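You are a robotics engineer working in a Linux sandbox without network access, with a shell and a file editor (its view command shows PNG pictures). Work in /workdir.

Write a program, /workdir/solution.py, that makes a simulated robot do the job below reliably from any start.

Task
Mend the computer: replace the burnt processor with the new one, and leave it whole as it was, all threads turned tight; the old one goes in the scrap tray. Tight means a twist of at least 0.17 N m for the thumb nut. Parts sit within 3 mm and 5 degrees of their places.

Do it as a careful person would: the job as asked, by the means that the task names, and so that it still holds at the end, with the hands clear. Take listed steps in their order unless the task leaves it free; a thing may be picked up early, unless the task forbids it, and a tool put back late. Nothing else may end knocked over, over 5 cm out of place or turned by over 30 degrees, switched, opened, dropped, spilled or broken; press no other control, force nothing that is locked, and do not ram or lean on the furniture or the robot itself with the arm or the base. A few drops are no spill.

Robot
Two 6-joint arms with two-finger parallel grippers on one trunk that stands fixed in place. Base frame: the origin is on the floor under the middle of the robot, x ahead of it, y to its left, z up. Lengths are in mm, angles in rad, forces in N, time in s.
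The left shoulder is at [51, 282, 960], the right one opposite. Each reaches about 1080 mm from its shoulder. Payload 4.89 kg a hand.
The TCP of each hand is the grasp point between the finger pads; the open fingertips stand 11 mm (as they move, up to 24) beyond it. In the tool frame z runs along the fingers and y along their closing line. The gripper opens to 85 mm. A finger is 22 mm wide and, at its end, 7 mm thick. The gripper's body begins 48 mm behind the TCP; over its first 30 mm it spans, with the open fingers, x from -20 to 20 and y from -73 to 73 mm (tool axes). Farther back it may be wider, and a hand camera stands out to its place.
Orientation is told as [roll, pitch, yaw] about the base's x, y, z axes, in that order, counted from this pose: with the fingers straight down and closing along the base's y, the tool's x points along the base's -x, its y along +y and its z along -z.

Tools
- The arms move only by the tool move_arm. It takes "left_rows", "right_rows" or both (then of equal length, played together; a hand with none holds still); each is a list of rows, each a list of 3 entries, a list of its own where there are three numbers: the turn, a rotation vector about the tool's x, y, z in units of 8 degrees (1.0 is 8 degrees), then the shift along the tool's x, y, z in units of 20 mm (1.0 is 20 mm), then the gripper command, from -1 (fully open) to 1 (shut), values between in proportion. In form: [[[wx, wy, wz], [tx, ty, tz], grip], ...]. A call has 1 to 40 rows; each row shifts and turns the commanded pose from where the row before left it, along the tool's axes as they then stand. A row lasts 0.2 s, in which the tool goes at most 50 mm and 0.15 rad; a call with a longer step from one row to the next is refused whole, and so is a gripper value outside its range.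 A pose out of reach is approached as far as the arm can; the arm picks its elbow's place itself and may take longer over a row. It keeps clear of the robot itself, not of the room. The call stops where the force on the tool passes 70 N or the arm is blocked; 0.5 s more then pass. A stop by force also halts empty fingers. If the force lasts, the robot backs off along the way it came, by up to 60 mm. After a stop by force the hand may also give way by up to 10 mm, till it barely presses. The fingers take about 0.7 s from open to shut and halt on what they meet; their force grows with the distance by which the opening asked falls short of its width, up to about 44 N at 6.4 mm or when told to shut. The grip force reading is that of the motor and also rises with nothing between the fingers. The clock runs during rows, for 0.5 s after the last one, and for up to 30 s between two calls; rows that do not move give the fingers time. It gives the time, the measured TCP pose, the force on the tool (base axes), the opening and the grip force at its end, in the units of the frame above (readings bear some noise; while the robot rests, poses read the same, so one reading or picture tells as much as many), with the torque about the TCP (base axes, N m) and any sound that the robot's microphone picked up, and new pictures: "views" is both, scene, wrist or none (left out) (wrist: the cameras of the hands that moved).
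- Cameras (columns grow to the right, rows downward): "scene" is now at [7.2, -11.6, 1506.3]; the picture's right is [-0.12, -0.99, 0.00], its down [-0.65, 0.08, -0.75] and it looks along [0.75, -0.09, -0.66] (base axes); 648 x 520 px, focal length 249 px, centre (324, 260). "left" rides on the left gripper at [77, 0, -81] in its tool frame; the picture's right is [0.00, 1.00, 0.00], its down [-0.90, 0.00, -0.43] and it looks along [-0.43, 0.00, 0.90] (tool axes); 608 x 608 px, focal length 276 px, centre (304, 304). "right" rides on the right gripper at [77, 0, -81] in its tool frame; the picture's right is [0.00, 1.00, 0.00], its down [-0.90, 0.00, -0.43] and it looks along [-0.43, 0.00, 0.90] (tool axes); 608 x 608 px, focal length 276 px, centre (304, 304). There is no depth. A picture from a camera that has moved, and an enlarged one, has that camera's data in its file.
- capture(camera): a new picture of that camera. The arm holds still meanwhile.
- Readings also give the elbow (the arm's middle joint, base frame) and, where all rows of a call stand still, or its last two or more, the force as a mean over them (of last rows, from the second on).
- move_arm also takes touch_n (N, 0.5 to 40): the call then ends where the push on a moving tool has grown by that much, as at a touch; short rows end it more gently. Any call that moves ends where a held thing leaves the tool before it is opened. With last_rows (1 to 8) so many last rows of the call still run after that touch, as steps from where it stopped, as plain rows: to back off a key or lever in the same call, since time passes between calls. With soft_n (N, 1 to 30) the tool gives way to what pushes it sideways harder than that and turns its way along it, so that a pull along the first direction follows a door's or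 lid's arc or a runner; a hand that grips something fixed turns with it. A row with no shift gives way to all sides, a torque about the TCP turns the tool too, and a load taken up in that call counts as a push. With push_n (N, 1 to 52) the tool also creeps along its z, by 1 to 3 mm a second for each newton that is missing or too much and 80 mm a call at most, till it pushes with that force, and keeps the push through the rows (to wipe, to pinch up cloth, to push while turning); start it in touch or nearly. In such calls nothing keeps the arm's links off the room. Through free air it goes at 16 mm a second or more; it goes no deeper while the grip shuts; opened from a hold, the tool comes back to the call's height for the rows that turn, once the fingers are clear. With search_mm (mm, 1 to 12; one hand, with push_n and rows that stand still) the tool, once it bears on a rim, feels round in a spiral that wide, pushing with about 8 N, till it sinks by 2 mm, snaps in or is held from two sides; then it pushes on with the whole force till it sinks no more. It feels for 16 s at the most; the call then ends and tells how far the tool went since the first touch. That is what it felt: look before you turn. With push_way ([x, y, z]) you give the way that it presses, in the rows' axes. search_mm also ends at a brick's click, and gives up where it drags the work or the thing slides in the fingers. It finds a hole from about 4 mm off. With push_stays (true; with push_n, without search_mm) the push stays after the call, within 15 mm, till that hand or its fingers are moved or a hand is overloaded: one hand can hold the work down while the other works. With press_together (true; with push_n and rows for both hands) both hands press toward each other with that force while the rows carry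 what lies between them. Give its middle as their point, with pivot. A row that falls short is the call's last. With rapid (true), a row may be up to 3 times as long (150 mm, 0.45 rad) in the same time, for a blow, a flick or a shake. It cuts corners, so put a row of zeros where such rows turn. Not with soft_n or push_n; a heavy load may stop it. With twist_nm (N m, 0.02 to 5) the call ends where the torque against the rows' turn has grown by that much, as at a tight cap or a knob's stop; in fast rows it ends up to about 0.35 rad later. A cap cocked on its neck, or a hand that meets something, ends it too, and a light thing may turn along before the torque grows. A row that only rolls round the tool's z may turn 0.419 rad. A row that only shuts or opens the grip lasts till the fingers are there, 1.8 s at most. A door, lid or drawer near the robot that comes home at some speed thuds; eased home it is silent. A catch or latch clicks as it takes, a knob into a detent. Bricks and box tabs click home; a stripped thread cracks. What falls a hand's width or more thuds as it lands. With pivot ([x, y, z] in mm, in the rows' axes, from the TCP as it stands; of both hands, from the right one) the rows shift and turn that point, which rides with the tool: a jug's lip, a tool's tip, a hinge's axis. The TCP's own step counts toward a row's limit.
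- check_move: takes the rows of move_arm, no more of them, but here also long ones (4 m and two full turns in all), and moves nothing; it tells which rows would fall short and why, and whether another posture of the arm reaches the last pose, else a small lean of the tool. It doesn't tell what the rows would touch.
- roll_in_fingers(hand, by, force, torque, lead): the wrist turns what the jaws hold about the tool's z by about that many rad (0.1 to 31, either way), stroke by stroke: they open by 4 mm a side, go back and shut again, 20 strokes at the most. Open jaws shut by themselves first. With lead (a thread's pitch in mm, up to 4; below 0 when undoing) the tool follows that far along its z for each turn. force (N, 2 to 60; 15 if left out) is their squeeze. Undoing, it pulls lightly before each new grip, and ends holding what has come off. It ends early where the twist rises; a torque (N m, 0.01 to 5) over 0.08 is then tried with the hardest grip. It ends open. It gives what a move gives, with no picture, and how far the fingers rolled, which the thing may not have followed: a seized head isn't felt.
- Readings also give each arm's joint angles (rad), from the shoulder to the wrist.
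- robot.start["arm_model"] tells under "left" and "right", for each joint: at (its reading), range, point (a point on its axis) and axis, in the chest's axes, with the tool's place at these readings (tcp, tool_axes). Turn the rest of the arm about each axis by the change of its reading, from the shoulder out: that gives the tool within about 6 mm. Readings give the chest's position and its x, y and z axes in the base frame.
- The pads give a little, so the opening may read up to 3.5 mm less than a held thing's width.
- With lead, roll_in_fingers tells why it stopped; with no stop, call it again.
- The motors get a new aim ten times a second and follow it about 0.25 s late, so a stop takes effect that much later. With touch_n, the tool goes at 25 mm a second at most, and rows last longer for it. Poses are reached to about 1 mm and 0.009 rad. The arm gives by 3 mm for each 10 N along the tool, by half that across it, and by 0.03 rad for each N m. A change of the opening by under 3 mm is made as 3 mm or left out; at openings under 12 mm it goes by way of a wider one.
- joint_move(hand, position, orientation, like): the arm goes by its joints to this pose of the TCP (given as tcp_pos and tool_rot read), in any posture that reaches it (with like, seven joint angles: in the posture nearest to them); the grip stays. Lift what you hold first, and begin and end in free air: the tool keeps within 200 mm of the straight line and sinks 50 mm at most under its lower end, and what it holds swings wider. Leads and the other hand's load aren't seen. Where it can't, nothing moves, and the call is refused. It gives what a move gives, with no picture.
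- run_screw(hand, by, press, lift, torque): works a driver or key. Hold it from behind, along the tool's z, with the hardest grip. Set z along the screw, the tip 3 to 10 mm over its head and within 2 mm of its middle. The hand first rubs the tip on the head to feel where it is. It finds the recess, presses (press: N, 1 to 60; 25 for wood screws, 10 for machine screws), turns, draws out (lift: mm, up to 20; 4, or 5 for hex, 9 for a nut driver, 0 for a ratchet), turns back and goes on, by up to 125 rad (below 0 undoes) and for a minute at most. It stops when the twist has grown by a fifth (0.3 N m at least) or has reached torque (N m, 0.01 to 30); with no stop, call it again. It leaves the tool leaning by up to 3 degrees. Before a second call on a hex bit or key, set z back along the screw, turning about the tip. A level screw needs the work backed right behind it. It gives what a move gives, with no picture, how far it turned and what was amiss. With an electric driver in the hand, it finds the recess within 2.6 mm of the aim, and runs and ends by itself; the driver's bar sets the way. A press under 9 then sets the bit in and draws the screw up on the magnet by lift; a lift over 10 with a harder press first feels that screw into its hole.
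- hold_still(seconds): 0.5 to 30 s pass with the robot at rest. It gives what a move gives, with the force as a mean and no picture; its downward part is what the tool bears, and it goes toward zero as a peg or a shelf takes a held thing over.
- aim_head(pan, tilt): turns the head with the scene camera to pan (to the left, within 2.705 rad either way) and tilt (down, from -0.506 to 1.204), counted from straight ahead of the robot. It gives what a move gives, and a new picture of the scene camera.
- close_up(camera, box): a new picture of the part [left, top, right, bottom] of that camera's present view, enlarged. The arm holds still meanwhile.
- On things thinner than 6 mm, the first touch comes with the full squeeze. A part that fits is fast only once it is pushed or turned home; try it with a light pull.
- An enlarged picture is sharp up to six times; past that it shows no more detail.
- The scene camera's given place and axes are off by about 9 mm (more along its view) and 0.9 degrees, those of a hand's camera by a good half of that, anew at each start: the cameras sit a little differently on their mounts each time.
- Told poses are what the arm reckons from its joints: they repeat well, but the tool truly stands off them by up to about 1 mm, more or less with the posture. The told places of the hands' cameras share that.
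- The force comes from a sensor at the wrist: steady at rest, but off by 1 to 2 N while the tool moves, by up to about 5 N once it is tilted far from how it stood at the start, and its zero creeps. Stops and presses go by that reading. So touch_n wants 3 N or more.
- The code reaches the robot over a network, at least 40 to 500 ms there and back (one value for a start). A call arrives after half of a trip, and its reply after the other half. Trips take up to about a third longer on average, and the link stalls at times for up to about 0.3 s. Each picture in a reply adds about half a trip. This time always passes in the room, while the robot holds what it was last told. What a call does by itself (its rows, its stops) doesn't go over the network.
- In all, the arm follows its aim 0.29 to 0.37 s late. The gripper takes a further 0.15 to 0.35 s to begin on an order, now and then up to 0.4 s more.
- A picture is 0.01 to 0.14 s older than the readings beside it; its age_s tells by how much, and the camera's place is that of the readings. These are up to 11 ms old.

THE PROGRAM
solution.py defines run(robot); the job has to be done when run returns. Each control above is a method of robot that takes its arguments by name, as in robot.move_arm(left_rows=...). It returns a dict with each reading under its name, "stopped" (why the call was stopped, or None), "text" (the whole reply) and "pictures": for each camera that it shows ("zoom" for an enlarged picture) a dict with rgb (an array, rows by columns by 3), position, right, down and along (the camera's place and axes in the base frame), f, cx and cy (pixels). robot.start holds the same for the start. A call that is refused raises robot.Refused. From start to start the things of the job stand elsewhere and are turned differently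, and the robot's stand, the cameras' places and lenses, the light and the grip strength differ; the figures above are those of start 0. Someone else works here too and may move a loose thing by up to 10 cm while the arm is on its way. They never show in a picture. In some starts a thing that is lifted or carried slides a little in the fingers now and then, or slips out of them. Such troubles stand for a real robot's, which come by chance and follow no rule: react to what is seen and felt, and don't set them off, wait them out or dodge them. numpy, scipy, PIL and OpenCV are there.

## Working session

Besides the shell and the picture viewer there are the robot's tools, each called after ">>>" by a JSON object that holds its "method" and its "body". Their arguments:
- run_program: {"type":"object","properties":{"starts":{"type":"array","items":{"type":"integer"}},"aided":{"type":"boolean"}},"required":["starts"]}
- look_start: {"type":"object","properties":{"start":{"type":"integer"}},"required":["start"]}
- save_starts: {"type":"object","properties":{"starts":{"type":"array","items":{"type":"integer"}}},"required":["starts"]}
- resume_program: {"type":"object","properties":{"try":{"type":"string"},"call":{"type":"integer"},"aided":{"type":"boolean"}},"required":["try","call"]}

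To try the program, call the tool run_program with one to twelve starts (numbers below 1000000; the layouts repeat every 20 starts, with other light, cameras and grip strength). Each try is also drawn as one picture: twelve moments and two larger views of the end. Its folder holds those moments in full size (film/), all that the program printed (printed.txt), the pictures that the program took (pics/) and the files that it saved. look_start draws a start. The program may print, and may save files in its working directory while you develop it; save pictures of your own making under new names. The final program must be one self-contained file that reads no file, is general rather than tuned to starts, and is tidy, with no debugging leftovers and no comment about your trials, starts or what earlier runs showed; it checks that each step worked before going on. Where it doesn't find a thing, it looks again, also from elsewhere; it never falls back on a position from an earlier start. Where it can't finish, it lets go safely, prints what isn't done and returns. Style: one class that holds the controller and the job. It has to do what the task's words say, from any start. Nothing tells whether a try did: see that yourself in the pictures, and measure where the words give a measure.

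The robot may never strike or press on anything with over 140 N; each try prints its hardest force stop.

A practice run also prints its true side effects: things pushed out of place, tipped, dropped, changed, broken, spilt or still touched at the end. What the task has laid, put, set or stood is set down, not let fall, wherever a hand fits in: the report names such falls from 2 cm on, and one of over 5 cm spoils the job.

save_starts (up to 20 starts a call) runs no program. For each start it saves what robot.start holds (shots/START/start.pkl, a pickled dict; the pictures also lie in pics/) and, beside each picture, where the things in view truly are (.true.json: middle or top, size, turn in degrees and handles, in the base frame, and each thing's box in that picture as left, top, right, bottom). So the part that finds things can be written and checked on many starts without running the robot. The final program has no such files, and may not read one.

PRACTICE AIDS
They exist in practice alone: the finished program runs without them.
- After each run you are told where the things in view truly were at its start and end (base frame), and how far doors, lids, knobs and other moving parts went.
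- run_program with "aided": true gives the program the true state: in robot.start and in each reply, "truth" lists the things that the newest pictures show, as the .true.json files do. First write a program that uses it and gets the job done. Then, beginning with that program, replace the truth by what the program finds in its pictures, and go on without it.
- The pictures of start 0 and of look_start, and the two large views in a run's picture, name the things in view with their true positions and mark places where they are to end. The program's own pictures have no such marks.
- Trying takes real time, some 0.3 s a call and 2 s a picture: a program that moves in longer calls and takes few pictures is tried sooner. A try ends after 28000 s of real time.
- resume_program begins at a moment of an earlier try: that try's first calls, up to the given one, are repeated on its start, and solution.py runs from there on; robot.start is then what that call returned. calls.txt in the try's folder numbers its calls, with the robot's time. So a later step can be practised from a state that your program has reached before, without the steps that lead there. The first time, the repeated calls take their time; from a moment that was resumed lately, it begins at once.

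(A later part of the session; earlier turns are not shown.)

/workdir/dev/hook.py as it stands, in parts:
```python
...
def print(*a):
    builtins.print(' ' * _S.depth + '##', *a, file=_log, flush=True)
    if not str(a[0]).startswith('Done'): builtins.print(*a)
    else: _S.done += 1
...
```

```bash
cd /workdir; cat dev/ev.py; python3 dev/ev.py $(cd runs; ls -d 020_*) 2>&1 | cut -c1-210 | head -150
```

```text
import json,sys,glob,re
import numpy as np
for run in sys.argv[1:]:
    L=open(f'/workdir/runs/{run}/log.txt').read().split('\n')
    print('==',run,[l.strip() for l in L if l.startswith('END')], 'tight',[l.split()[2] for l in L if '< twist_tight' in l])
    n=0
    for i,l in enumerate(L):
        m=re.match(r' *\.(\d+) ',l)
        if m:n=int(m.group(1))
        if ('##' in l and 'Done' not in l) or '!!' in l or re.search(r'< (grip|pick|insert|hover|put_aside|unscrew|inspect|confirm) False',l) or '> follow_board' in l: print('  ',n,l.strip()[:150])
== 020_start11 ['END t 1233.7 wall 2259.6309893131256'] tight ['0.29', '0.28']
   50 < confirm False boardNone
   54 < confirm False chipNone
   59 < confirm False trayNone
   63 < confirm False nut[-59.9 -41.8 74.7 y0.0 l0.0,0.0]TRUE[-60.4 -42.0 75..90 y0 t0]
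   118 < confirm False nut[-59.9 42.2 74.7 y0.0 l0.0,0.0]TRUE[-60.4 42.0 75..90 y0 t0]
   174 < confirm False bar[-59.9 0.2 68.7 y0.0 l0.0,0.0]TRUE[-60.4 0.0 69..75 y0 t0]
   192 < confirm False fan[-59.9 0.2 55.8 y0.0 l0.0,0.0]TRUE[-60.4 0.0 56..68 y0 t0]
   211 < confirm False cooler[-59.9 0.2 30.3 y0.0 l0.0,0.0]TRUE[-60.4 0.0 30..69 y0 t0]
   233 < confirm False tray[99.1 -189.6 0.0 y-0.0 l0.0,0.0]TRUE[99.6 -190.0 0..22 y0 t0]
   237 < confirm False chip[-59.9 0.2 24.2 y0.0 l0.0,0.0]TRUE[-60.4 0.0 24..30 y0 t0]
   260 < confirm False tray[100.4 -189.5 -0.6 y0.0 l0.0,0.0]TRUE[99.6 -190.0 0..22 y0 t0]
   264 < confirm False chip[100.9 -189.3 9.5 y-90.1 l0.0,-11.4]TRUE[99.6 -189.0 4..10 y270 t0]
   268 < confirm False socketNone
   273 < confirm False chip[90.5 170.1 8.0 y0.1 l0.0,0.0]TRUE[89.6 170.0 8..14 y0 t0]
   293 < confirm False chip[-10.3 145.0 2.8 y0.1 l0.1,0.0]TRUE[-11.4 145.0 0..6 y0 t0]
   312 < confirm False chip[-59.2 0.3 24.0 y0.1 l0.1,-0.0]TRUE[-59.4 0.0 24..30 y0 t0]
   317 < confirm False cooler[-55.0 -184.9 0.5 y-0.0 l0.0,0.1]TRUE[-55.4 -185.0 0..38 y0 t0]
   347 < confirm False cooler[-59.0 0.4 31.0 y-0.0 l0.0,0.1]TRUE[-59.4 1.0 30..69 y0 t0]
   352 < confirm False fan[-10.2 236.0 -0.5 y0.1 l0.0,0.0]TRUE[-11.4 236.0 0..12 y0 t0]
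   371 < confirm False fan[-59.4 1.0 55.5 y-0.1 l-0.1,-0.0]TRUE[-60.4 0.0 56..68 y0 t0]
   375 < confirm False bar[-69.6 160.0 -0.1 y-0.1 l-0.0,0.0]TRUE[-70.4 160.0 0..6 y0 t0]
   394 < confirm False bar[-59.1 -0.2 68.8 y0.1 l0.0,0.0]TRUE[-59.4 0.0 69..75 y0 t0]
   398 < confirm False nut[-129.5 130.1 -0.3 y-0.1 l0.2,-0.1]TRUE[-130.4 130.0 0..15 y-57 t0]
   452 < confirm False nut[-59.7 42.1 73.8 y-91.0 l0.1,-0.1]TRUE[-60.4 42.0 74..90 y73 t0]
   456 < confirm False nut[-130.5 -154.5 -0.3 y-0.3 l0.1,0.2]TRUE[-131.4 -155.0 0..15 y268 t0]
   510 < confirm False nut[-59.1 -42.1 74.5 y-55.9 l0.1,0.1]TRUE[-60.4 -42.0 75..90 y75 t0]
   515 < confirm False nut[-59.5 42.3 74.7 y-91.0 l0.0,0.0]TRUE[-60.4 42.0 75..90 y73 t0]
   540 < confirm False nut[-59.3 -42.0 74.7 y-55.9 l0.0,0.0]TRUE[-60.4 -42.0 74..90 y75 t0]
   564 < confirm False tray[100.4 -189.7 0.0 y0.0 l0.0,0.0]TRUE[99.6 -190.0 0..22 y0 t0]
   568 < confirm False chip[99.9 -189.2 4.0 y-90.5 l0.0,0.0]TRUE[99.6 -189.0 4..10 y270 t0]
== 020_start12 ['END t 1043.6 wall 1983.0451128482819'] tight ['0.30', '0.28']
   53 < confirm False boardNone
   58 < confirm False chipNone
   63 < confirm False trayNone
   67 < confirm False nut[-59.7 -41.3 74.7 y0.1 l0.0,0.0]TRUE[-60.4 -42.0 75..90 y0 t0]
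   121 < confirm False nut[-59.8 42.7 74.7 y0.1 l0.0,0.0]TRUE[-60.4 42.0 75..90 y0 t0]
   177 < confirm False bar[-59.7 0.7 68.7 y0.1 l0.0,0.0]TRUE[-60.4 0.0 69..75 y0 t0]
   195 < confirm False fan[-59.7 0.7 55.8 y0.1 l0.0,0.0]TRUE[-60.4 0.0 56..68 y0 t0]
   214 < confirm False cooler[-59.7 0.7 30.3 y0.1 l0.0,0.0]TRUE[-60.4 0.0 30..69 y0 t0]
   232 < confirm False tray[100.6 -190.0 0.0 y0.1 l0.0,0.0]TRUE[99.6 -190.0 0..22 y0 t0]
   236 < confirm False chip[-59.7 0.7 24.2 y0.1 l0.0,0.0]TRUE[-60.4 0.0 24..30 y0 t0]
   256 < confirm False tray[100.5 -189.9 0.0 y0.0 l0.0,0.0]TRUE[99.6 -190.0 0..22 y0 t0]
   260 < confirm False chip[100.4 -189.1 6.7 y-90.2 l0.1,-0.1]TRUE[99.6 -189.0 4..10 y270 t0]
   264 < confirm False socketNone
   269 < confirm False chip[90.5 170.2 8.0 y0.0 l0.0,0.0]TRUE[89.6 170.0 8..14 y0 t0]
   296 < confirm False chip[-59.8 0.3 24.2 y-0.1 l0.0,0.1]TRUE[-60.4 0.0 24..30 y0 t0]
   301 < confirm False cooler[-25.5 -186.2 0.4 y-0.0 l-0.0,0.0]TRUE[-26.4 -186.0 0..38 y0 t0]
   319 < confirm False cooler[-59.4 0.2 30.5 y0.1 l0.1,-0.1]TRUE[-60.4 1.0 30..69 y0 t0]
   323 < confirm False fan[-114.7 189.6 -1.2 y-0.2 l-0.1,0.0]TRUE[-115.4 189.0 0..12 y0 t0]
   342 < confirm False fan[-59.1 1.6 55.3 y0.5 l0.1,-0.1]TRUE[-60.4 1.0 56..68 y0 t0]
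   346 < confirm False bar[-100.2 -185.1 0.5 y0.3 l0.0,-0.1]TRUE[-101.4 -185.0 0..6 y0 t0]
   365 < confirm False bar[-59.9 0.8 68.2 y-0.0 l0.1,0.1]TRUE[-60.4 1.0 69..75 y0 t0]
   369 < confirm False nut[-69.8 130.2 0.1 y0.3 l0.1,0.0]TRUE[-70.4 130.0 0..15 y267 t0]
   423 < confirm False nut[-59.6 42.2 73.8 y-69.5 l-0.5,0.3]TRUE[-60.4 42.0 75..90 y-13 t0]
   427 < confirm False nut[-130.1 129.6 -0.5 y0.2 l-0.1,0.1]TRUE[-131.4 130.0 0..15 y269 t0]
   486 < confirm False nut[-59.6 -41.1 74.4 y-75.3 l-0.1,-0.2]TRUE[-60.4 -42.0 75..90 y161 t0]
   490 < confirm False nut[-59.6 42.7 74.7 y-69.5 l0.0,0.0]TRUE[-60.4 42.0 75..90 y-13 t0]
   511 < confirm False nut[-59.6 -41.5 74.7 y-75.3 l0.0,0.0]TRUE[-60.4 -42.0 75..90 y161 t0]
   531 < confirm False tray[100.6 -190.0 0.0 y0.1 l0.0,0.0]TRUE[99.6 -190.0 0..22 y0 t0]
   535 < confirm False chip[99.6 -188.9 4.9 y-90.1 l0.0,0.0]TRUE[99.6 -189.0 4..10 y270 t0]
== 020_start13 ['END t 976.3 wall 1908.0917060375214'] tight ['0.28', '0.27']
   52 < confirm False boardNone
   56 < confirm False chipNone
   61 < confirm False trayNone
   65 < confirm False nut[-60.0 -41.6 74.7 y-0.0 l0.0,0.0]TRUE[-60.4 -42.0 75..90 y0 t0]
   118 < confirm False nut[-60.0 42.4 74.7 y-0.0 l0.0,0.0]TRUE[-60.4 42.0 75..90 y0 t0]
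   173 < confirm False bar[-60.0 0.4 68.7 y-0.0 l0.0,0.0]TRUE[-60.4 0.0 69..75 y0 t0]
   191 < confirm False fan[-60.0 0.4 55.8 y-0.0 l0.0,0.0]TRUE[-60.4 0.0 56..68 y0 t0]
   210 < confirm False cooler[-60.0 0.4 30.3 y-0.0 l0.0,0.0]TRUE[-60.4 0.0 30..69 y0 t0]
   229 < confirm False tray[98.2 -189.7 0.0 y-0.0 l0.0,0.0]TRUE[99.6 -190.0 0..22 y0 t0]
   233 < confirm False chip[-60.0 0.4 24.2 y-0.0 l0.0,0.0]TRUE[-60.4 0.0 24..30 y0 t0]
   254 < confirm False tray[100.2 -189.8 0.0 y0.1 l0.0,0.0]TRUE[99.6 -190.0 0..22 y0 t0]
   258 < confirm False chip[100.5 -189.4 7.4 y-89.7 l-0.1,0.1]TRUE[99.6 -190.0 4..10 y-90 t0]
   262 < confirm False socketNone
   267 < confirm False chip[90.0 170.1 8.0 y0.0 l0.0,0.0]TRUE[89.6 170.0 8..14 y0 t0]
   286 < confirm False chip[-59.4 0.3 24.1 y0.2 l0.0,-0.1]TRUE[-60.4 0.0 24..30 y1 t0]
   290 < confirm False cooler[-114.9 220.7 0.4 y-0.2 l-0.0,-0.1]TRUE[-115.4 220.0 0..38 y0 t0]
   308 < confirm False cooler[-59.4 0.1 30.6 y0.2 l-0.1,-0.1]TRUE[-60.4 0.0 30..69 y0 t0]
   312 < confirm False fan[-115.5 -154.9 -0.7 y-0.1 l0.0,-0.0]TRUE[-116.4 -155.0 0..12 y0 t0]
   332 < confirm False fan[-59.6 -0.1 55.6 y-0.0 l-0.1,-0.0]TRUE[-60.4 -1.0 56..68 y0 t0]
   337 < confirm False bar[-9.2 159.7 0.0 y-0.4 l0.1,0.1]TRUE[-10.4 159.0 0..6 y0 t0]
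   356 < confirm False bar[-59.8 -0.2 68.7 y0.0 l0.1,-0.0]TRUE[-60.4 -1.0 69..75 y0 t0]
   360 < confirm False nut[-70.1 130.5 -0.1 y-0.1 l0.0,0.2]TRUE[-71.4 130.0 0..15 y-57 t0]
   414 < confirm False nut[-59.6 42.3 74.5 y-100.3 l-0.0,-0.2]TRUE[-60.4 42.0 74..90 y68 t0]
   418 < confirm False nut[-129.9 129.7 -0.1 y0.0 l0.1,0.0]TRUE[-131.4 129.0 0..15 y267 t0]
   473 < confirm False nut[-59.5 -41.7 74.1 y-113.3 l0.0,-0.0]TRUE[-60.4 -42.0 75..90 y123 t0]
   477 < confirm False nut[-60.0 42.1 74.7 y-100.3 l0.0,0.0]TRUE[-60.4 42.0 74..90 y68 t0]
   495 < confirm False nut[-59.5 -41.8 74.7 y-113.3 l0.0,0.0]TRUE[-60.4 -42.0 75..90 y123 t0]
   517 < confirm False tray[98.3 -189.7 0.0 y-0.0 l0.0,0.0]TRUE[99.6 -190.0 0..22 y0 t0]
   521 < confirm False chip[100.1 -189.9 4.0 y-89.6 l0.0,0.0]TRUE[99.6 -190.0 4..10 y-90 t0]
== 020_start14 ['END t 1119.8 wall 2088.884035348892'] tight ['0.33', '0.30']
   52 < confirm False boardNone
   56 < confirm False chipNone
   61 < confirm False trayNone
   65 < confirm False nut[-59.7 -41.8 74.7 y0.0 l0.0,0.0]TRUE[-60.4 -42.0 75..90 y0 t0]
   118 < confirm False nut[-59.7 42.2 74.7 y0.0 l0.0,0.0]TRUE[-60.4 42.0 75..90 y0 t0]
   173 < confirm False bar[-59.7 0.2 68.7 y0.0 l0.0,0.0]TRUE[-60.4 0.0 69..75 y0 t0]
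   191 < confirm False fan[-59.7 0.2 55.8 y0.0 l0.0,0.0]TRUE[-60.4 0.0 56..68 y0 t0]
   210 < confirm False cooler[-59.7 0.2 30.3 y0.0 l0.0,0.0]TRUE[-60.4 0.0 30..69 y0 t0]
   230 < confirm False tray[100.1 -189.8 0.0 y0.0 l0.0,0.0]TRUE[99.6 -190.0 0..22 y0 t0]
   234 < confirm False chip[-59.7 0.2 24.2 y0.0 l0.0,0.0]TRUE[-60.4 0.0 24..30 y0 t0]
   254 < confirm False tray[100.2 -189.6 0.0 y-0.1 l0.0,0.0]TRUE[99.6 -190.0 0..22 y0 t0]
   258 < confirm False chip[100.1 -190.0 6.6 y90.1 l0.3,-0.3]TRUE[98.6 -190.0 4..10 y90 t0]
   262 < confirm False socketNone
   267 < confirm False chip[90.2 170.5 8.0 y-0.1 l0.0,0.0]TRUE[89.6 170.0 8..14 y0 t0]
   285 < confirm False chip[-59.6 0.2 24.4 y0.1 l-0.0,-0.1]TRUE[-60.4 0.0 24..30 y0 t0]
   290 < confirm False cooler[-39.6 -185.0 0.2 y-0.1 l-0.0,-0.1]TRUE[-40.4 -185.0 0..38 y0 t0]
   308 < confirm False cooler[-60.0 0.3 31.0 y0.1 l-0.1,0.3]TRUE[-60.4 0.0 30..69 y0 t0]
   313 < confirm False fan[-114.9 189.6 -0.5 y-0.1 l-0.1,-0.2]TRUE[-115.4 190.0 0..12 y-1 t0]
   332 < confirm False fan[-60.5 0.9 55.9 y0.4 l0.0,-0.0]TRUE[-61.4 1.0 56..68 y0 t0]
   336 < confirm False bar[-114.8 -184.8 -0.1 y-0.2 l0.1,-0.0]TRUE[-115.4 -185.0 0..6 y0 t0]
   356 < confirm False bar[-59.7 0.2 68.4 y0.3 l-0.0,-0.0]TRUE[-60.4 0.0 69..75 y0 t0]
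   361 < confirm False nut[-69.2 130.1 -0.0 y0.2 l0.1,-0.3]TRUE[-70.4 130.0 0..15 y-54 t0]
   415 < confirm False nut[-60.2 42.2 74.6 y-106.5 l-0.0,0.0]TRUE[-60.4 42.0 75..90 y164 t0]
   419 < confirm False nut[-129.2 129.8 0.1 y0.2 l-0.1,0.0]TRUE[-130.4 130.0 0..15 y269 t0]
   473 < confirm False nut[-59.8 -41.3 73.8 y-126.2 l0.1,-0.1]TRUE[-60.4 -42.0 75..90 y108 t0]
   477 < confirm False nut[-59.9 42.6 74.7 y-106.5 l0.0,0.0]TRUE[-60.4 42.0 75..90 y164 t0]
   497 < confirm False nut[-59.8 -41.4 74.7 y-126.2 l0.0,0.0]TRUE[-60.4 -42.0 75..90 y108 t0]
   522 < confirm False tray[99.9 -189.5 0.0 y-0.0 l0.0,0.0]TRUE[99.6 -190.0 0..22 y0 t0]
   526 < confirm False chip[99.3 -190.3 4.0 y90.1 l0.0,0.0]TRUE[98.6 -190.0 4..10 y90 t0]
== 020_start15 ['END t 1094.7 wall 2145.3442854881287'] tight ['0.28', '0.29']
   51 < confirm False boardNone
   55 < confirm False chipNone
   59 < confirm False trayNone
   63 < confirm False nut[-59.6 -41.7 74.7 y0.0 l0.0,0.0]TRUE[-60.4 -42.0 75..90 y0 t0]
   117 < confirm False nut[-59.7 42.3 74.7 y0.0 l0.0,0.0]TRUE[-60.4 42.0 75..90 y0 t0]
   173 < confirm False bar[-59.6 0.3 68.7 y0.0 l0.0,0.0]TRUE[-60.4 0.0 69..75 y0 t0]
   191 < confirm False fan[-59.6 0.3 55.8 y0.0 l0.0,0.0]TRUE[-60.4 0.0 56..68 y0 t0]
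   210 < confirm False cooler[-59.6 0.3 30.3 y0.0 l0.0,0.0]TRUE[-60.4 0.0 30..69 y0 t0]
   228 < confirm False tray[100.2 -189.6 0.0 y0.0 l0.0,0.0]TRUE[99.6 -190.0 0..22 y0 t0]
   232 < confirm False chip[-59.6 0.3 24.2 y0.0 l0.0,0.0]TRUE[-60.4 0.0 24..30 y0 t0]
   252 < confirm False tray[100.0 -189.7 0.0 y-0.0 l0.0,0.0]TRUE[99.6 -190.0 0..22 y0 t0]
   256 < confirm False chip[99.9 -189.4 7.1 y-89.7 l-0.1,-0.2]TRUE[99.6 -190.0 4..10 y270 t0]
   260 < confirm False socketNone
   265 < confirm False chip[90.1 170.0 8.0 y-0.0 l0.0,0.0]TRUE[89.6 170.0 8..14 y0 t0]
   286 < confirm False chip[-25.3 -155.3 4.5 y-0.2 l-0.0,-0.0]TRUE[-26.4 -155.0 0..6 y-1 t0]
   305 < confirm False chip[-60.2 -0.3 24.2 y-0.2 l-0.2,0.0]TRUE[-60.4 0.0 24..30 y0 t0]
   309 < confirm False cooler[-115.4 -185.2 0.4 y-0.0 l0.0,-0.1]TRUE[-116.4 -186.0 0..38 y0 t0]
   313 < confirm False cooler[-116.1 -185.4 0.0 y-0.3 l0.0,0.0]TRUE[-61.4 -210.0 0..38 y3 t0]
   313 < grip False
   313 < pick False
   315 < confirm False cooler[-116.1 -185.4 0.0 y-0.3 l0.0,0.0]TRUE[-49.4 -215.0 0..38 y4 t0]
   317 < confirm False cooler[-116.1 -185.4 0.0 y-0.3 l0.0,0.0]TRUE[-49.4 -215.0 0..38 y4 t0]
   317 < inspect False cooler[-116.1 -185.4 0.0 y-0.3 l0.0,0.0]TRUE[-49.4 -215.0 0..38 y4 t0]
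   317 ## Looking for the cooler.
   328 < confirm False cooler[-116.1 -185.4 0.0 y-0.3 l0.0,0.0]TRUE[-49.4 -215.0 0..38 y4 t0]
   347 < confirm False cooler[-60.3 1.2 30.4 y0.0 l0.1,-0.0]TRUE[-61.4 1.0 30..69 y0 t0]
   351 < confirm False fan[-115.2 190.0 -0.7 y-0.1 l0.0,-0.0]TRUE[-115.4 190.0 0..12 y0 t0]
   370 < confirm False fan[-60.0 1.1 55.7 y0.2 l-0.2,0.1]TRUE[-60.4 1.0 56..68 y0 t0]
```

```bash
cd /workdir; sed -i 's/|inspect|confirm) False/|inspect) False/' dev/ev.py; python3 dev/ev.py $(cd runs; ls -d 020_*) 2>&1 | cut -c1-190; cat dev/ins.py
```

```text
== 020_start11 ['END t 1233.7 wall 2259.6309893131256'] tight ['0.29', '0.28']
== 020_start12 ['END t 1043.6 wall 1983.0451128482819'] tight ['0.30', '0.28']
== 020_start13 ['END t 976.3 wall 1908.0917060375214'] tight ['0.28', '0.27']
== 020_start14 ['END t 1119.8 wall 2088.884035348892'] tight ['0.33', '0.30']
== 020_start15 ['END t 1094.7 wall 2145.3442854881287'] tight ['0.28', '0.29']
   313 < grip False
   313 < pick False
   317 < inspect False cooler[-116.1 -185.4 0.0 y-0.3 l0.0,0.0]TRUE[-49.4 -215.0 0..38 y4 t0]
   317 ## Looking for the cooler.
   483 > follow_board
== 020_start16 ['END t 1065.2 wall 1984.590990781784'] tight ['0.31', '0.28']
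== 020_start17 ['END t 1201.8 wall 2166.7160103321075'] tight ['0.28', '0.28']
== 020_start18 ['END t 1017.8 wall 2009.8019099235535'] tight ['0.29', '0.27']
== 020_start19 ['END t 1119.9 wall 2108.35856962204'] tight ['0.27', '0.28']
   292 > follow_board
   336 < insert False
   406 ## The fan has slipped out of the fingers.
   407 < hover False
   407 < insert False
== 020_start29 ['END t 1035.4 wall 1961.5561065673828'] tight ['0.28', '0.28']
== 020_start6 ['END t 1207.6 wall 2176.3670129776'] tight ['0.34', '0.30']
== 020_start9 ['END t 1233.6 wall 2235.127776861191'] tight ['0.29', '0.34']
import sys,re
for run in sys.argv[1:]:
    L=open(f'/workdir/runs/{run}/log.txt').read().split('\n'); name=None; out=[]; ins=False
    for l in L:
        if '> pick' in l: name=' '.join(l.split()[2:5])
        if '> insert' in l: ins=True; res=[]
        if ins and '< touch_down' in l: res.append(l.split()[2][:4])
        if '< insert' in l: ins=False; out.append('%s:%s%s'%(name.replace(' processor','').replace('clamp ','').split('[')[0].replace(' right','R').replace(' left','L'),','.join(res),'' if 'True' in l else ' FAIL'))
    print(run,' | '.join(out))
```

```bash
cd /workdir; python3 dev/ins.py $(cd runs; ls -d 020_*); grep -v "close_up\|refine\|recognise\|turned_to" runs/020_start19/log.txt | awk '/^ *\.27[0-9] /{f=1} /^ *\.36[0-9] /{f=0} f' | cut -c1-210
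```

```text
020_start11 newL:-0.1 | coolerR :39.2,0.67 | fanL :-0.2 | barL:0.10 | first nutL:5.41 | second nutR:6.04
020_start12 newL:6.95,-0.0 | coolerR :0.16 | fanR :-0.4 | barR:-0.5 | first nutR:5.37 | second nutR:6.20
020_start13 newL:-0.1 | coolerL :0.31 | fanR :-0.2 | barL:-0.0 | first nutL:5.60 | second nutL:5.51
020_start14 newL:0.25 | coolerR :0.68 | fanL :0.09 | barR:-0.2 | first nutL:6.02 | second nutL:5.55
020_start15 newR:-0.0 | coolerR :0.06 | fanR :-0.1 | barL:-0.0 | first nutR:5.95 | second nutR:8.95,8.87,5.86
020_start16 newR:0.05 | coolerR :0.34 | fanR :0.21 | barR:-0.2 | first nutR:5.98 | second nutR:5.95
020_start17 newL:0.16 | coolerL :0.03 | fanR :-0.3 | barL:-0.3 | first nutL:5.98 | second nutL:5.56
020_start18 newL:0.65 | coolerR :0.36 | fanL :-0.1 | barR:-0.2 | first nutL:6.22 | second nutL:8.60,5.90
020_start19 newL:6.12,6.02,5.82,5.82,5.92,6.22,5.92 FAIL | newL:-0.4 | coolerR :0.14 | fanL : FAIL | fanL :-0.0 | barR:-0.2 | first nutL:5.77 | second nutL:5.73
020_start29 newL:6.51,0.61 | coolerR :0.93 | fanR :-0.3 | barR:-0.3 | first nutR:6.15 | second nutR:6.14
020_start6 newL:0.41 | coolerR :0.03 | fanL :-0.4 | barR:0.02 | first nutL:5.89 | second nutL:5.73
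020_start9 newL:-0.2 | coolerR :0.47 | fanR :0.03 | barR:0.09 | first nutR:6.08 | second nutR:6.08
  .270 t502 l n3  p[905.3, 150.8, 804.1] r[0.0, -0.002, 1.565] F[0.4, -0.3, 0.6] Tz0.01 o51.1 
  .271 t503 l n2 {'touch_n': 6} p[905.2, 150.6, 797.9] r[0.0, 0.0, 1.565] F[0.3, -0.1, 1.0] Tz0.02 o51.1 
  < confirm True chip[90.2 170.3 7.7 y-0.0 l0.0,0.0]TRUE[89.6 170.0 8..14 y0 t0]
  .273 t504 l n2 {'touch_n': 6} p[905.3, 150.6, 795.2] r[0.0, 0.0, 1.574] F[0.3, -0.3, 0.7] Tz0.01 o51.1 
   .274 t507 l n8 {'touch_n': 4.0} p[905.1, 150.7, 776.5] r[0.0, 0.0, 1.574] F[0.4, 0.1, 0.9] Tz0.01 o51.1 
  < lower 0.09 at [90.4 170.9 27.7 y90.1 l0.0,-0.0] goal [90.2 170.3 27.6 y90.0 l0.0,0.0]
  .275 t509 l n1  p[905.1, 150.7, 776.6] r[0.0, 0.0, 1.574] F[0.6, 0.4, 1.1] Tz0.01 o40.0 
 < grip True hold [-0.5 0.0 -20.1 y-90.2 l0.0,0.0]
 .276 t510 l n2 {'touch_n': 8.0} p[905.1, 150.6, 782.5] r[0.0, 0.0, 1.574] F[0.3, -0.3, 0.4] Tz-0.01 o40.0 
< pick True 
> insert
 > hover [-59.9 0.4 24.2 y0.0 l0.0,0.0] 17.00
  .277 t511 l n2  p[905.2, 150.5, 816.9] r[0.0, 0.0, 1.574] F[0.6, -0.2, 0.5] Tz-0.02 o40.0 
  .278 t513 l n9  p[756.1, -19.1, 866.1] r[0.0, -0.002, 1.574] F[0.3, 0.0, 0.5] Tz-0.01 o40.0 
  .279 t516 l n12 {'touch_n': 6} p[756.0, -18.9, 810.8] r[0.0, 0.0, 1.574] F[0.6, 0.4, 0.9] Tz0.03 o40.0 
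  < check_hold None hold [-0.6 -0.0 -19.5 y-89.6 l0.0,0.0] at [-58.9 0.8 42.4 y0.5 l0.0,-0.0]TRUE[-59.4 0.0 42..49 y0 t1]
 < hover True 
 > touch_down [-59.9 0.4 24.2 y0.0 l0.0,0.0]
  .281 t518 l n2 {'touch_n': 6} p[755.1, -19.1, 807.6] r[0.0, 0.0, 1.565] F[0.3, 0.0, 1.1] Tz0.02 o40.0 
   .282 t520 l n8 {'touch_n': 4.5} p[754.4, -18.9, 798.7] r[0.0, -0.002, 1.565] F[0.7, -0.1, 2.0] Tz0.02 o40.0 row 7 (left hand): the force on the tool changed by as much as was asked; the c
   .283 t521 l n5 {'touch_n': 4.5} p[754.3, -18.9, 798.7] r[0.002, -0.002, 1.565] F[0.6, 0.1, 1.7] Tz0.01 o40.0 row 3 (left hand): the force on the tool changed by as much as was asked; the c
  < lower 10.12 at [-60.6 1.4 49.8 y89.6 l0.1,0.1] goal [-59.9 1.0 39.7 y89.6 l0.0,-0.0]
 < touch_down 6.12 
 .284 t523 l n3 {'touch_n': 16.0} p[754.8, -18.9, 809.1] r[0.0, -0.002, 1.565] F[0.4, 0.2, 0.7] Tz-0.03 o40.0 
 > hover [-59.9 0.4 24.2 y0.0 l0.0,0.0] 17.00
  .285 t524 l n3  p[754.8, -18.9, 865.2] r[0.0, -0.002, 1.565] F[0.8, -0.4, 0.2] Tz-0.01 o40.0 
  .286 t525 l n1  p[754.8, -19.0, 865.1] r[0.0, -0.002, 1.565] F[0.9, -0.4, 0.4] Tz0.0 o40.0 
  .287 t528 l n12 {'touch_n': 6} p[754.9, -18.8, 810.2] r[0.0, 0.0, 1.565] F[0.6, 0.2, 0.7] Tz0.01 o40.0 
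  < check_hold None hold [-0.6 -0.0 -19.5 y-89.6 l0.0,0.0] at [-60.0 0.9 41.8 y-0.0 l0.0,0.0]TRUE[-60.4 1.0 41..49 y0 t1]
 < hover True 
 > touch_down [-59.9 0.4 24.2 y0.0 l0.0,0.0]
  .289 t530 l n2 {'touch_n': 6} p[754.9, -18.8, 807.0] r[0.0, 0.0, 1.565] F[0.6, -0.4, 0.9] Tz0.02 o40.0 
   .290 t532 l n8 {'touch_n': 4.5} p[754.8, -18.5, 798.6] r[0.0, -0.002, 1.565] F[0.2, -0.3, 1.8] Tz0.02 o40.0 row 7 (left hand): the force on the tool changed by as much as was asked; the c
   .291 t533 l n5 {'touch_n': 4.5} p[754.7, -18.5, 798.6] r[0.0, -0.002, 1.565] F[0.4, -0.3, 1.7] Tz0.02 o40.0 row 3 (left hand): the force on the tool changed by as much as was asked; the c
  < lower 10.02 at [-60.2 1.8 49.7 y89.6 l0.1,-0.0] goal [-59.9 1.0 39.7 y89.6 l0.0,-0.0]
 < touch_down 6.02 
 .292 t534 l n3 {'touch_n': 16.0} p[754.8, -18.9, 809.6] r[0.0, 0.0, 1.565] F[0.4, -0.3, 0.6] Tz-0.01 o40.0 
 > follow_board
  > locate mainboard
   > inspect mainboard mainboard 2
    .293 t535 l n3  p[755.0, -19.0, 865.6] r[0.0, -0.002, 1.565] F[0.9, 0.1, 0.7] Tz-0.01 o40.0 
    .294 t537 l n6  p[779.6, 15.7, 943.7] r[0.0, 0.0, 1.574] F[0.3, 0.1, 0.5] Tz0.0 o40.0 
    < confirm False board[-59.8 -0.0 0.0 y0.0 l0.0,0.0]TRUE[-35.4 -10.0 0..85 y0 t0]
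    .296 t541 l n13  p[794.8, -10.3, 947.9] r[-0.105, -0.171, 0.016] F[0.2, -0.1, 0.4] Tz-0.01 o40.0 
    < confirm True board[-59.9 0.3 0.0 y0.0 l0.0,0.0]TRUE[-35.4 -10.0 0..85 y0 t0]
   < inspect True board[-59.9 0.3 0.0 y0.0 l0.0,0.0]TRUE[-35.4 -10.0 0..85 y0 t0]
  < locate None 
 < follow_board None 
 > hover [-59.9 0.4 24.2 y0.0 l0.0,0.0] 17.00
  .298 t545 l n13  p[754.8, -19.2, 865.2] r[0.005, -0.004, 1.562] F[0.9, -0.1, 0.8] Tz0.01 o40.0 
  .299 t548 l n12 {'touch_n': 6} p[755.2, -19.0, 810.3] r[0.005, -0.002, 1.56] F[0.8, 0.0, 0.4] Tz0.01 o40.0 
  < check_hold None hold [-0.7 -0.0 -19.5 y-89.7 l0.0,0.0] at [-59.7 0.7 41.9 y-0.3 l0.1,0.3]TRUE[-60.4 0.0 41..49 y-1 t1]
 < hover True 
 > touch_down [-59.9 0.4 24.2 y0.0 l0.0,0.0]
  .301 t550 l n2 {'touch_n': 6} p[755.1, -19.1, 807.0] r[0.003, -0.002, 1.56] F[0.2, -0.1, 1.1] Tz0.02 o40.0 
   .302 t552 l n8 {'touch_n': 4.5} p[755.3, -19.2, 798.4] r[0.005, -0.002, 1.56] F[1.1, -0.1, 2.6] Tz0.0 o40.0 row 7 (left hand): the force on the tool changed by as much as was asked; the c
   .303 t553 l n4 {'touch_n': 4.5} p[755.1, -19.2, 798.4] r[0.005, -0.004, 1.56] F[0.9, 0.0, 1.9] Tz-0.01 o40.0 row 3 (left hand): the force on the tool changed by as much as was asked; the c
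  < lower 9.82 at [-59.8 1.1 49.5 y89.3 l0.3,0.3] goal [-59.9 1.1 39.7 y89.7 l0.0,-0.0]
 < touch_down 5.82 
 .304 t554 l n3 {'touch_n': 16.0} p[754.9, -19.0, 809.6] r[0.003, -0.002, 1.56] F[1.0, -0.3, 0.6] Tz-0.02 o40.0 
 > hover [-59.9 0.4 24.2 y0.0 l0.0,0.0] 17.00
  .305 t555 l n3  p[755.2, -18.6, 864.7] r[0.005, -0.004, 1.56] F[1.0, 0.2, 0.7] Tz0.0 o40.0 
  .306 t556 l n1  p[755.2, -18.8, 865.2] r[0.003, -0.002, 1.56] F[0.9, 0.1, 0.6] Tz0.0 o40.0 
  .307 t559 l n12 {'touch_n': 6} p[754.4, -19.1, 809.6] r[0.005, -0.002, 1.56] F[1.0, 0.3, 0.6] Tz0.01 o40.0 
  < check_hold None hold [-0.7 -0.0 -19.5 y-89.6 l0.0,0.0] at [-60.5 0.6 41.2 y-0.3 l0.1,0.3]TRUE[-60.4 0.0 41..48 y-1 t1]
 < hover True 
 > touch_down [-58.9 0.4 24.2 y0.0 l0.0,0.0]
  .309 t561 l n2 {'touch_n': 6} p[755.9, -19.2, 807.3] r[0.003, -0.002, 1.56] F[1.0, 0.0, 1.0] Tz0.01 o40.0 
   .310 t563 l n8 {'touch_n': 4.5} p[755.5, -19.2, 798.4] r[0.005, -0.002, 1.56] F[0.5, -0.1, 1.5] Tz0.01 o40.0 row 6 (left hand): the force on the tool changed by as much as was asked; the c
   .311 t564 l n4 {'touch_n': 4.5} p[755.5, -19.2, 798.4] r[0.005, -0.002, 1.56] F[0.7, -0.3, 2.1] Tz0.02 o40.0 row 3 (left hand): the force on the tool changed by as much as was asked; the c
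  < lower 9.82 at [-59.4 1.1 49.5 y89.3 l0.1,0.3] goal [-58.9 1.1 39.7 y89.6 l0.0,-0.0]
 < touch_down 5.82 
 .312 t565 l n3 {'touch_n': 16.0} p[755.5, -19.0, 809.4] r[0.005, -0.002, 1.56] F[0.5, 0.1, 0.7] Tz0.0 o40.0 
 > hover [-59.9 0.4 24.2 y0.0 l0.0,0.0] 17.00
  .313 t566 l n3  p[755.6, -19.1, 865.0] r[0.005, -0.004, 1.56] F[0.5, 0.2, 0.5] Tz-0.01 o40.0 
  .314 t567 l n1  p[754.7, -19.1, 864.7] r[0.003, -0.002, 1.56] F[0.6, 0.2, 0.7] Tz0.0 o40.0 
  .315 t570 l n12 {'touch_n': 6} p[754.9, -19.0, 810.2] r[0.005, -0.002, 1.56] F[0.8, 0.3, 1.0] Tz0.02 o40.0 
  < check_hold None hold [-0.6 -0.0 -19.5 y-89.6 l0.0,0.0] at [-60.0 0.7 41.8 y-0.3 l0.1,0.3]TRUE[-60.4 1.0 41..48 y-1 t1]
 < hover True 
 > touch_down [-59.9 1.4 24.2 y0.0 l0.0,0.0]
  .317 t572 l n2 {'touch_n': 6} p[755.0, -17.9, 807.3] r[0.003, -0.002, 1.56] F[0.5, 0.0, 0.9] Tz0.02 o40.0 
   .318 t574 l n8 {'touch_n': 4.5} p[754.9, -17.7, 798.5] r[0.003, -0.002, 1.56] F[0.3, 0.2, 2.5] Tz0.01 o40.0 row 6 (left hand): the force on the tool changed by as much as was asked; the c
   .319 t575 l n4 {'touch_n': 4.5} p[754.9, -17.7, 798.5] r[0.003, -0.002, 1.56] F[0.7, -0.2, 1.7] Tz0.0 o40.0 row 3 (left hand): the force on the tool changed by as much as was asked; the c
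  < lower 9.92 at [-60.0 2.6 49.6 y89.3 l0.1,0.2] goal [-59.9 2.0 39.7 y89.6 l0.0,-0.0]
 < touch_down 5.92 
 .320 t576 l n3 {'touch_n': 16.0} p[754.9, -17.8, 809.3] r[0.003, -0.002, 1.56] F[0.5, -0.1, 0.2] Tz-0.02 o40.0 
 > hover [-59.9 0.4 24.2 y0.0 l0.0,0.0] 17.00
  .321 t578 l n3  p[754.7, -17.7, 865.2] r[0.005, -0.002, 1.56] F[0.9, 0.3, 0.6] Tz0.0 o40.0 
  .322 t578 l n1  p[754.6, -18.8, 865.1] r[0.005, -0.002, 1.56] F[0.6, 0.4, 1.0] Tz0.0 o40.0 
  .323 t582 l n12 {'touch_n': 6} p[754.7, -18.8, 810.1] r[0.003, -0.002, 1.56] F[0.3, -0.1, 0.9] Tz0.0 o40.0 
  < check_hold None hold [-0.6 -0.0 -19.5 y-89.6 l0.0,0.0] at [-60.2 0.9 41.7 y-0.3 l0.1,0.2]TRUE[-60.4 1.0 41..48 y-1 t1]
 < hover True 
 > touch_down [-60.9 0.4 24.2 y0.0 l0.0,0.0]
  .325 t583 l n2 {'touch_n': 6} p[754.0, -18.8, 806.6] r[0.003, -0.002, 1.56] F[0.2, 0.3, 1.1] Tz0.01 o40.0 
   .326 t585 l n8 {'touch_n': 4.5} p[754.1, -18.2, 798.8] r[0.003, -0.002, 1.56] F[-0.1, -0.2, 2.2] Tz0.01 o40.0 row 6 (left hand): the force on the tool changed by as much as was asked; the c
   .327 t586 l n5 {'touch_n': 4.5} p[754.1, -18.2, 798.8] r[0.003, -0.004, 1.56] F[0.4, 0.0, 2.2] Tz0.02 o40.0 row 3 (left hand): the force on the tool changed by as much as was asked; the c
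  < lower 10.22 at [-60.8 2.1 49.9 y89.3 l0.3,0.2] goal [-60.9 1.0 39.7 y89.6 l0.0,-0.0]
 < touch_down 6.22 
 .328 t588 l n3 {'touch_n': 16.0} p[754.2, -18.6, 809.0] r[0.005, -0.002, 1.56] F[0.7, -0.3, 0.6] Tz0.0 o40.0 
 > hover [-59.9 0.4 24.2 y0.0 l0.0,0.0] 17.00
  .329 t589 l n3  p[753.9, -18.9, 865.0] r[0.005, -0.002, 1.56] F[0.6, 0.4, 0.5] Tz-0.03 o40.0 
  .330 t590 l n1  p[754.7, -20.0, 864.9] r[0.005, -0.002, 1.56] F[0.6, 0.2, 0.6] Tz0.0 o40.0 
  .331 t593 l n12 {'touch_n': 6} p[754.9, -19.8, 809.4] r[0.005, -0.002, 1.56] F[0.8, -0.3, 0.8] Tz0.01 o40.0 
  < check_hold None hold [-0.6 -0.0 -19.5 y-89.6 l0.0,0.0] at [-60.0 -0.1 41.0 y-0.3 l0.1,0.3]TRUE[-60.4 0.0 41..48 y-1 t1]
 < hover True 
 > touch_down [-59.9 -0.6 24.2 y0.0 l0.0,0.0]
  .333 t595 l n2 {'touch_n': 6} p[755.1, -20.9, 806.4] r[0.005, -0.004, 1.56] F[0.7, 0.1, 0.7] Tz0.0 o40.0 
   .334 t596 l n8 {'touch_n': 4.5} p[755.1, -21.3, 798.5] r[0.003, -0.002, 1.56] F[0.9, 0.4, 2.2] Tz0.02 o40.0 row 6 (left hand): the force on the tool changed by as much as was asked; the c
   .335 t598 l n4 {'touch_n': 4.5} p[755.0, -21.2, 798.5] r[0.003, -0.002, 1.56] F[0.5, 0.7, 2.6] Tz0.02 o40.0 row 3 (left hand): the force on the tool changed by as much as was asked; the c
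  < lower 9.92 at [-59.9 -0.9 49.6 y89.3 l0.1,0.2] goal [-59.9 0.0 39.7 y89.6 l0.0,-0.0]
 < touch_down 5.92 
 .336 t599 l n3 {'touch_n': 16.0} p[755.1, -20.9, 809.8] r[0.003, -0.002, 1.56] F[0.5, 0.0, 0.8] Tz0.0 o40.0 
< insert False 
> put_aside
 > hover [-10.0 145.0 0.0 y0.0 l0.0,0.0] 17
  .337 t600 l n3  p[754.6, -20.9, 865.3] r[0.005, -0.002, 1.56] F[0.1, 0.1, 0.7] Tz-0.01 o40.0 
  .338 t602 l n6  p[805.0, 125.9, 816.0] r[0.003, -0.002, 1.56] F[0.8, -0.1, 0.6] Tz0.02 o40.0 
  .339 t604 l n7 {'touch_n': 6} p[804.9, 125.3, 785.4] r[0.005, -0.002, 1.56] F[0.5, 0.0, 1.2] Tz0.02 o40.0 
  < check_hold None hold [-0.6 -0.0 -19.5 y-89.6 l0.0,0.0] at [-9.9 145.0 17.1 y-0.3 l0.1,0.3]TRUE[-10.4 145.0 17..24 y-1 t1]
 < hover True 
 > touch_down [-10.0 145.0 0.0 y0.0 l0.0,0.0]
  .341 t606 l n2 {'touch_n': 6} p[805.0, 125.2, 782.4] r[0.003, -0.002, 1.56] F[0.8, -0.4, 0.6] Tz0.02 o40.0 
   .342 t608 l n8 {'touch_n': 4.5} p[805.2, 125.4, 771.0] r[0.003, -0.002, 1.56] F[0.5, 0.2, 2.2] Tz0.02 o40.0 row 8 (left hand): the force on the tool changed by as much as was asked; the c
   .343 t610 l n3 {'touch_n': 4.5} p[805.2, 125.4, 771.0] r[0.003, -0.002, 1.56] F[0.7, 0.3, 2.3] Tz0.01 o40.0 row 3 (left hand): the force on the tool changed by as much as was asked; the c
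  < lower 6.67 at [-9.5 145.6 22.2 y89.3 l0.1,0.2] goal [-10.0 145.6 15.5 y89.6 l0.0,-0.0]
 < touch_down 2.67 
 .344 t611 l n1  p[805.2, 125.4, 771.0] r[0.003, -0.002, 1.56] F[0.7, 0.1, 1.2] Tz0.01 o50.8 
< put_aside True 
> locate new processor
 > inspect new processor new processor 2
  .345 t612 l n3  p[805.1, 125.5, 814.5] r[0.003, -0.002, 1.56] F[0.7, -0.3, 0.7] Tz-0.02 o50.8 
  .346 t614 l n4  p[805.2, 151.0, 856.4] r[0.004, -0.002, 1.569] F[0.3, 0.3, 0.6] Tz-0.02 o50.8 
  < confirm False chip[-9.6 145.1 2.7 y-0.3 l0.1,0.2]TRUE[-10.4 145.0 0..6 y-1 t0]
  .348 t619 l n23  p[805.0, 98.0, 853.7] r[0.0, 0.002, -1.577] F[0.7, 0.0, 0.7] Tz0.0 o50.8 
  < confirm True chip[-9.7 145.2 0.0 y-0.6 l0.0,0.0]TRUE[-10.4 145.0 0..6 y-1 t0]
 < inspect True chip[-9.7 145.2 0.0 y-0.6 l0.0,0.0]TRUE[-10.4 145.0 0..6 y-1 t0]
< locate None 
< plan (left,[0.0 0.0 19.9 y-90.0 l0.0,0.0]) 
> pick new processor left [0.0 0.0 19.9 y-90.0 l0.0,0.0]
 > grip new processor left [0.0 0.0 19.9 y-90.0 l0.0,0.0] None
  .350 t621 l n3  p[805.0, 124.7, 814.5] r[0.0, 0.0, -1.576] F[0.5, -0.4, 1.0] Tz0.0 o50.8 
  .351 t623 l n5 {'touch_n': 6} p[805.3, 124.6, 791.6] r[0.0, 0.002, -1.576] F[0.8, -0.1, 1.4] Tz0.02 o50.8 
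  < confirm True chip[-9.8 145.1 -0.0 y-0.6 l0.0,0.0]TRUE[-10.4 145.0 0..6 y-1 t0]
  .353 t624 l n2 {'touch_n': 6} p[805.5, 124.7, 788.9] r[0.0, 0.002, -1.576] F[0.9, -0.4, 0.9] Tz0.02 o50.8 
   .354 t627 l n8 {'touch_n': 4.0} p[805.0, 124.6, 769.2] r[0.0, 0.002, -1.578] F[0.6, 0.0, 1.5] Tz0.01 o50.8 row 8 (left hand): the force on the tool changed by as much as was asked; the c
  < lower 0.49 at [-9.7 144.8 20.4 y-90.5 l0.1,-0.0] goal [-9.8 145.1 19.9 y-90.6 l0.0,0.0]
  .355 t629 l n1  p[805.0, 124.7, 770.8] r[0.0, 0.0, -1.576] F[0.5, -0.1, 4.8] Tz-0.01 o40.0 
 < grip True hold [-0.2 0.0 -22.0 y89.8 l-0.0,-0.0]
 .356 t630 l n2 {'touch_n': 8.0} p[804.7, 124.7, 774.9] r[0.0, 0.0, -1.576] F[0.6, -0.4, 0.5] Tz0.0 o40.0 
< pick True 
> insert
 > hover [-59.9 0.4 24.2 y0.0 l0.0,0.0] 17.00
  .357 t632 l n3  p[805.1, 124.9, 816.1] r[0.0, 0.0, -1.576] F[0.5, -0.4, 0.5] Tz0.0 o40.0 
  .358 t633 l n6  p[754.8, -20.7, 867.3] r[0.002, 0.003, -1.567] F[0.6, 0.2, 0.9] Tz0.01 o40.0 
  .359 t636 l n12 {'touch_n': 6} p[755.2, -21.0, 812.7] r[0.002, 0.002, -1.567] F[0.5, 0.2, 0.7] Tz0.0 o40.0 
  < check_hold None hold [-0.2 -0.0 -22.2 y89.8 l-0.0,-0.0] at [-59.6 -0.5 41.6 y-0.0 l0.1,-0.1]TRUE[-60.4 -1.0 42..48 y0 t0]
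 < hover True 
 > touch_down [-59.9 0.4 24.2 y0.0 l0.0,0.0]
```

```bash
cd /workdir; sed -n 280,286p runs/020_start19/calls.txt; cat > solution.py <<'EOF'
def run(robot):
    row = [[0, 0, 0], [0, 0, 0], 1]
    r = robot.move_arm(left_rows=[row] * 2, push_n=5, search_mm=2, views='wrist')
    print(r['text'])
    print([t for t in r.get('truth', []) if 'proc' in t['name'] or 'main' in t['name']])
    r = robot.move_arm(left_rows=[[[0, 0, 0], [0, 0, 0], -0.2]])
    print(r['left_tcp_pos'], r['left_ft_force'])
    r = robot.move_arm(left_rows=[[[0, 0, 0], [0, 0, -1], -0.2]] * 4, views='wrist')
    print([t for t in r.get('truth', []) if 'proc' in t['name'] or 'main' in t['name']])
EOF
```

```text
280 516.5 s close_up
281 518.2 s move_arm
282 520.2 s move_arm
283 521.4 s move_arm
284 522.6 s move_arm
285 523.9 s move_arm
286 524.8 s move_arm
```

>>> {"method": "resume_program", "body": {"try": "020_start19", "call": 283, "aided": true}}

```text
start 19: the program ran to its end; ended at 528 s after 3 calls; force stops 0; side effects: none; picture: runs/021_start19/film.png
truly, at the start (base frame, mm): new processor middle [905.0, 150.0, 760.0], turned -90.0 degrees; copper cooler middle [755.0, -20.0, 798.0], turned -90.0 degrees; cooler fan middle [755.0, -20.0, 811.0], turned -90.0 degrees; clamp bar middle [755.0, -20.0, 821.0], turned -90.0 degrees; thumb nut middle [755.0, 22.0, 831.0], turned -90.0 degrees; thumb nut middle [755.0, -62.0, 831.0], turned -90.0 degrees; retro scrap top [915.0, -210.0, 753.0], turned -90.0 degrees; scrap tray middle [915.0, -210.0, 760.0], turned -90.0 degrees; computer mainboard middle [780.0, -30.0, 791.0], turned -90.0 degrees
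truly, at the end (base frame, mm): new processor middle [755.0, -20.0, 776.0], turned -90.0 degrees; copper cooler middle [789.0, -205.0, 768.0], turned -90.0 degrees; cooler fan middle [700.0, 171.0, 755.0], turned -90.0 degrees; clamp bar middle [715.0, -205.0, 752.0], turned -90.0 degrees; thumb nut middle [745.0, 110.0, 756.0], turned 173.0 degrees; thumb nut middle [685.0, 110.0, 756.0], turned 178.0 degrees; burnt processor middle [915.0, -211.0, 756.0], turned 0.0 degrees; retro scrap top [915.0, -210.0, 753.0], turned -90.0 degrees; computer mainboard middle [780.0, -30.0, 791.0], turned -90.0 degrees; computer work board middle [815.0, -20.0, 748.0], turned -90.0 degrees; scrap tray middle [915.0, -210.0, 760.0], turned -90.0 degrees; computer leaflet middle [1184.0, -39.0, 873.0], turned -92.0 degrees
t: 524.9
left_tcp_pos: [754.5, -19.6, 792.6]
left_tool_rot: [0.002, 0.0, 1.567]
left_ft_force: [0.6, -0.2, 2.3]
left_mean force: [-0.15, 0.41, 4.47]
left_wrist_torque: [0.04, 0.09, 0.03]
left_opening: 40.0
left_grip_force: 39.8
left_joint angles: [0.4, 0.984, 0.0, 1.009, 1.99, 1.571, 1.967]
left_elbow: [383.1, 276.0, 1195.1]
right_tcp_pos: [540.9, -431.5, 1029.9]
right_tool_rot: [0.004, 0.0, 0.004]
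right_ft_force: [0.3, 1.0, 1.1]
right_mean force: [0.18, 0.99, 1.11]
right_wrist_torque: [-0.13, 0.04, 0.0]
right_opening: 50.8
right_grip_force: 0.0
right_joint angles: [-0.307, -0.031, 0.0, 1.894, 1.862, 1.567, -0.311]
right_elbow: [49.2, -409.0, 1385.0]
left joints allow a turn about the tool's z of: [4.887, -1.047]
the left tool went since the first touch: [0.4, -0.8, -5.9]
chest position: [0.0, 0.1, 960.1]
chest axes: [[1.0, 0.0, 0.0], [0.0, 1.0, 0.0], [0.0, 0.0, 1.0]]
head pan, tilt: [0.002, 0.75]
stopped in row 2 (left hand): it sank and bears again, or is held from two sides; the commanded pose is now the measured one
[{'name': 'new processor', 'centre': [755.0, -20.0, 776.0], 'size': [40.0, 40.0, 6.0], 'yaw': -90.0, 'tilt': 1, 'foot_top_z': [773.0, 780.0]}, {'name': 'computer mainboard', 'centre': [780.0, -30.0, 791.0], 'size': [190.0, 190.0, 85.0], 'yaw': -90.0, 'tilt': 0, 'foot_top_z': [749.0, 834.0]}]
[754.5, -19.6, 792.6] [0.6, -0.2, 1.4]
[{'name': 'new processor', 'centre': [755.0, -20.0, 776.0], 'size': [40.0, 40.0, 6.0], 'yaw': -90.0, 'tilt': 0, 'foot_top_z': [773.0, 779.0]}, {'name': 'computer mainboard', 'centre': [780.0, -30.0, 791.0], 'size': [190.0, 190.0, 85.0], 'yaw': -90.0, 'tilt': 0, 'foot_top_z': [749.0, 834.0]}]
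```

```bash
cd /workdir; ls pics start0/pics dev | head -120; grep -l leaflet shots/*/pics/*.true.json | head -3
```

```text
dev:
a1.py
a2.py
a3.py
a4.py
a5.py
a6.py
a7.py
a8.py
a9.py
b1.py
b2.py
b3.py
b4.py
b5.py
c1.py
c2.py
c3.py
common.py
ctx.py
data.py
dims.py
e1.py
e10.py
e2.py
e3.py
e4.py
e5.py
e6.py
e7.py
e8.py
e9.py
ev.py
hook.py
ins.py
lib.py
librun.py
main.py
main_v1.py
main_v2.py
main_v3.py
mk.py
mk.sh
mont.py
off.py
oldstate.py
reg.py
rl.py
show.py
t1.py
t2.py
t3.py
x1.py
x2.py

pics:

start0/pics:
000_left.json
000_left.png
000_right.json
000_right.png
000_scene.json
000_scene.png
```

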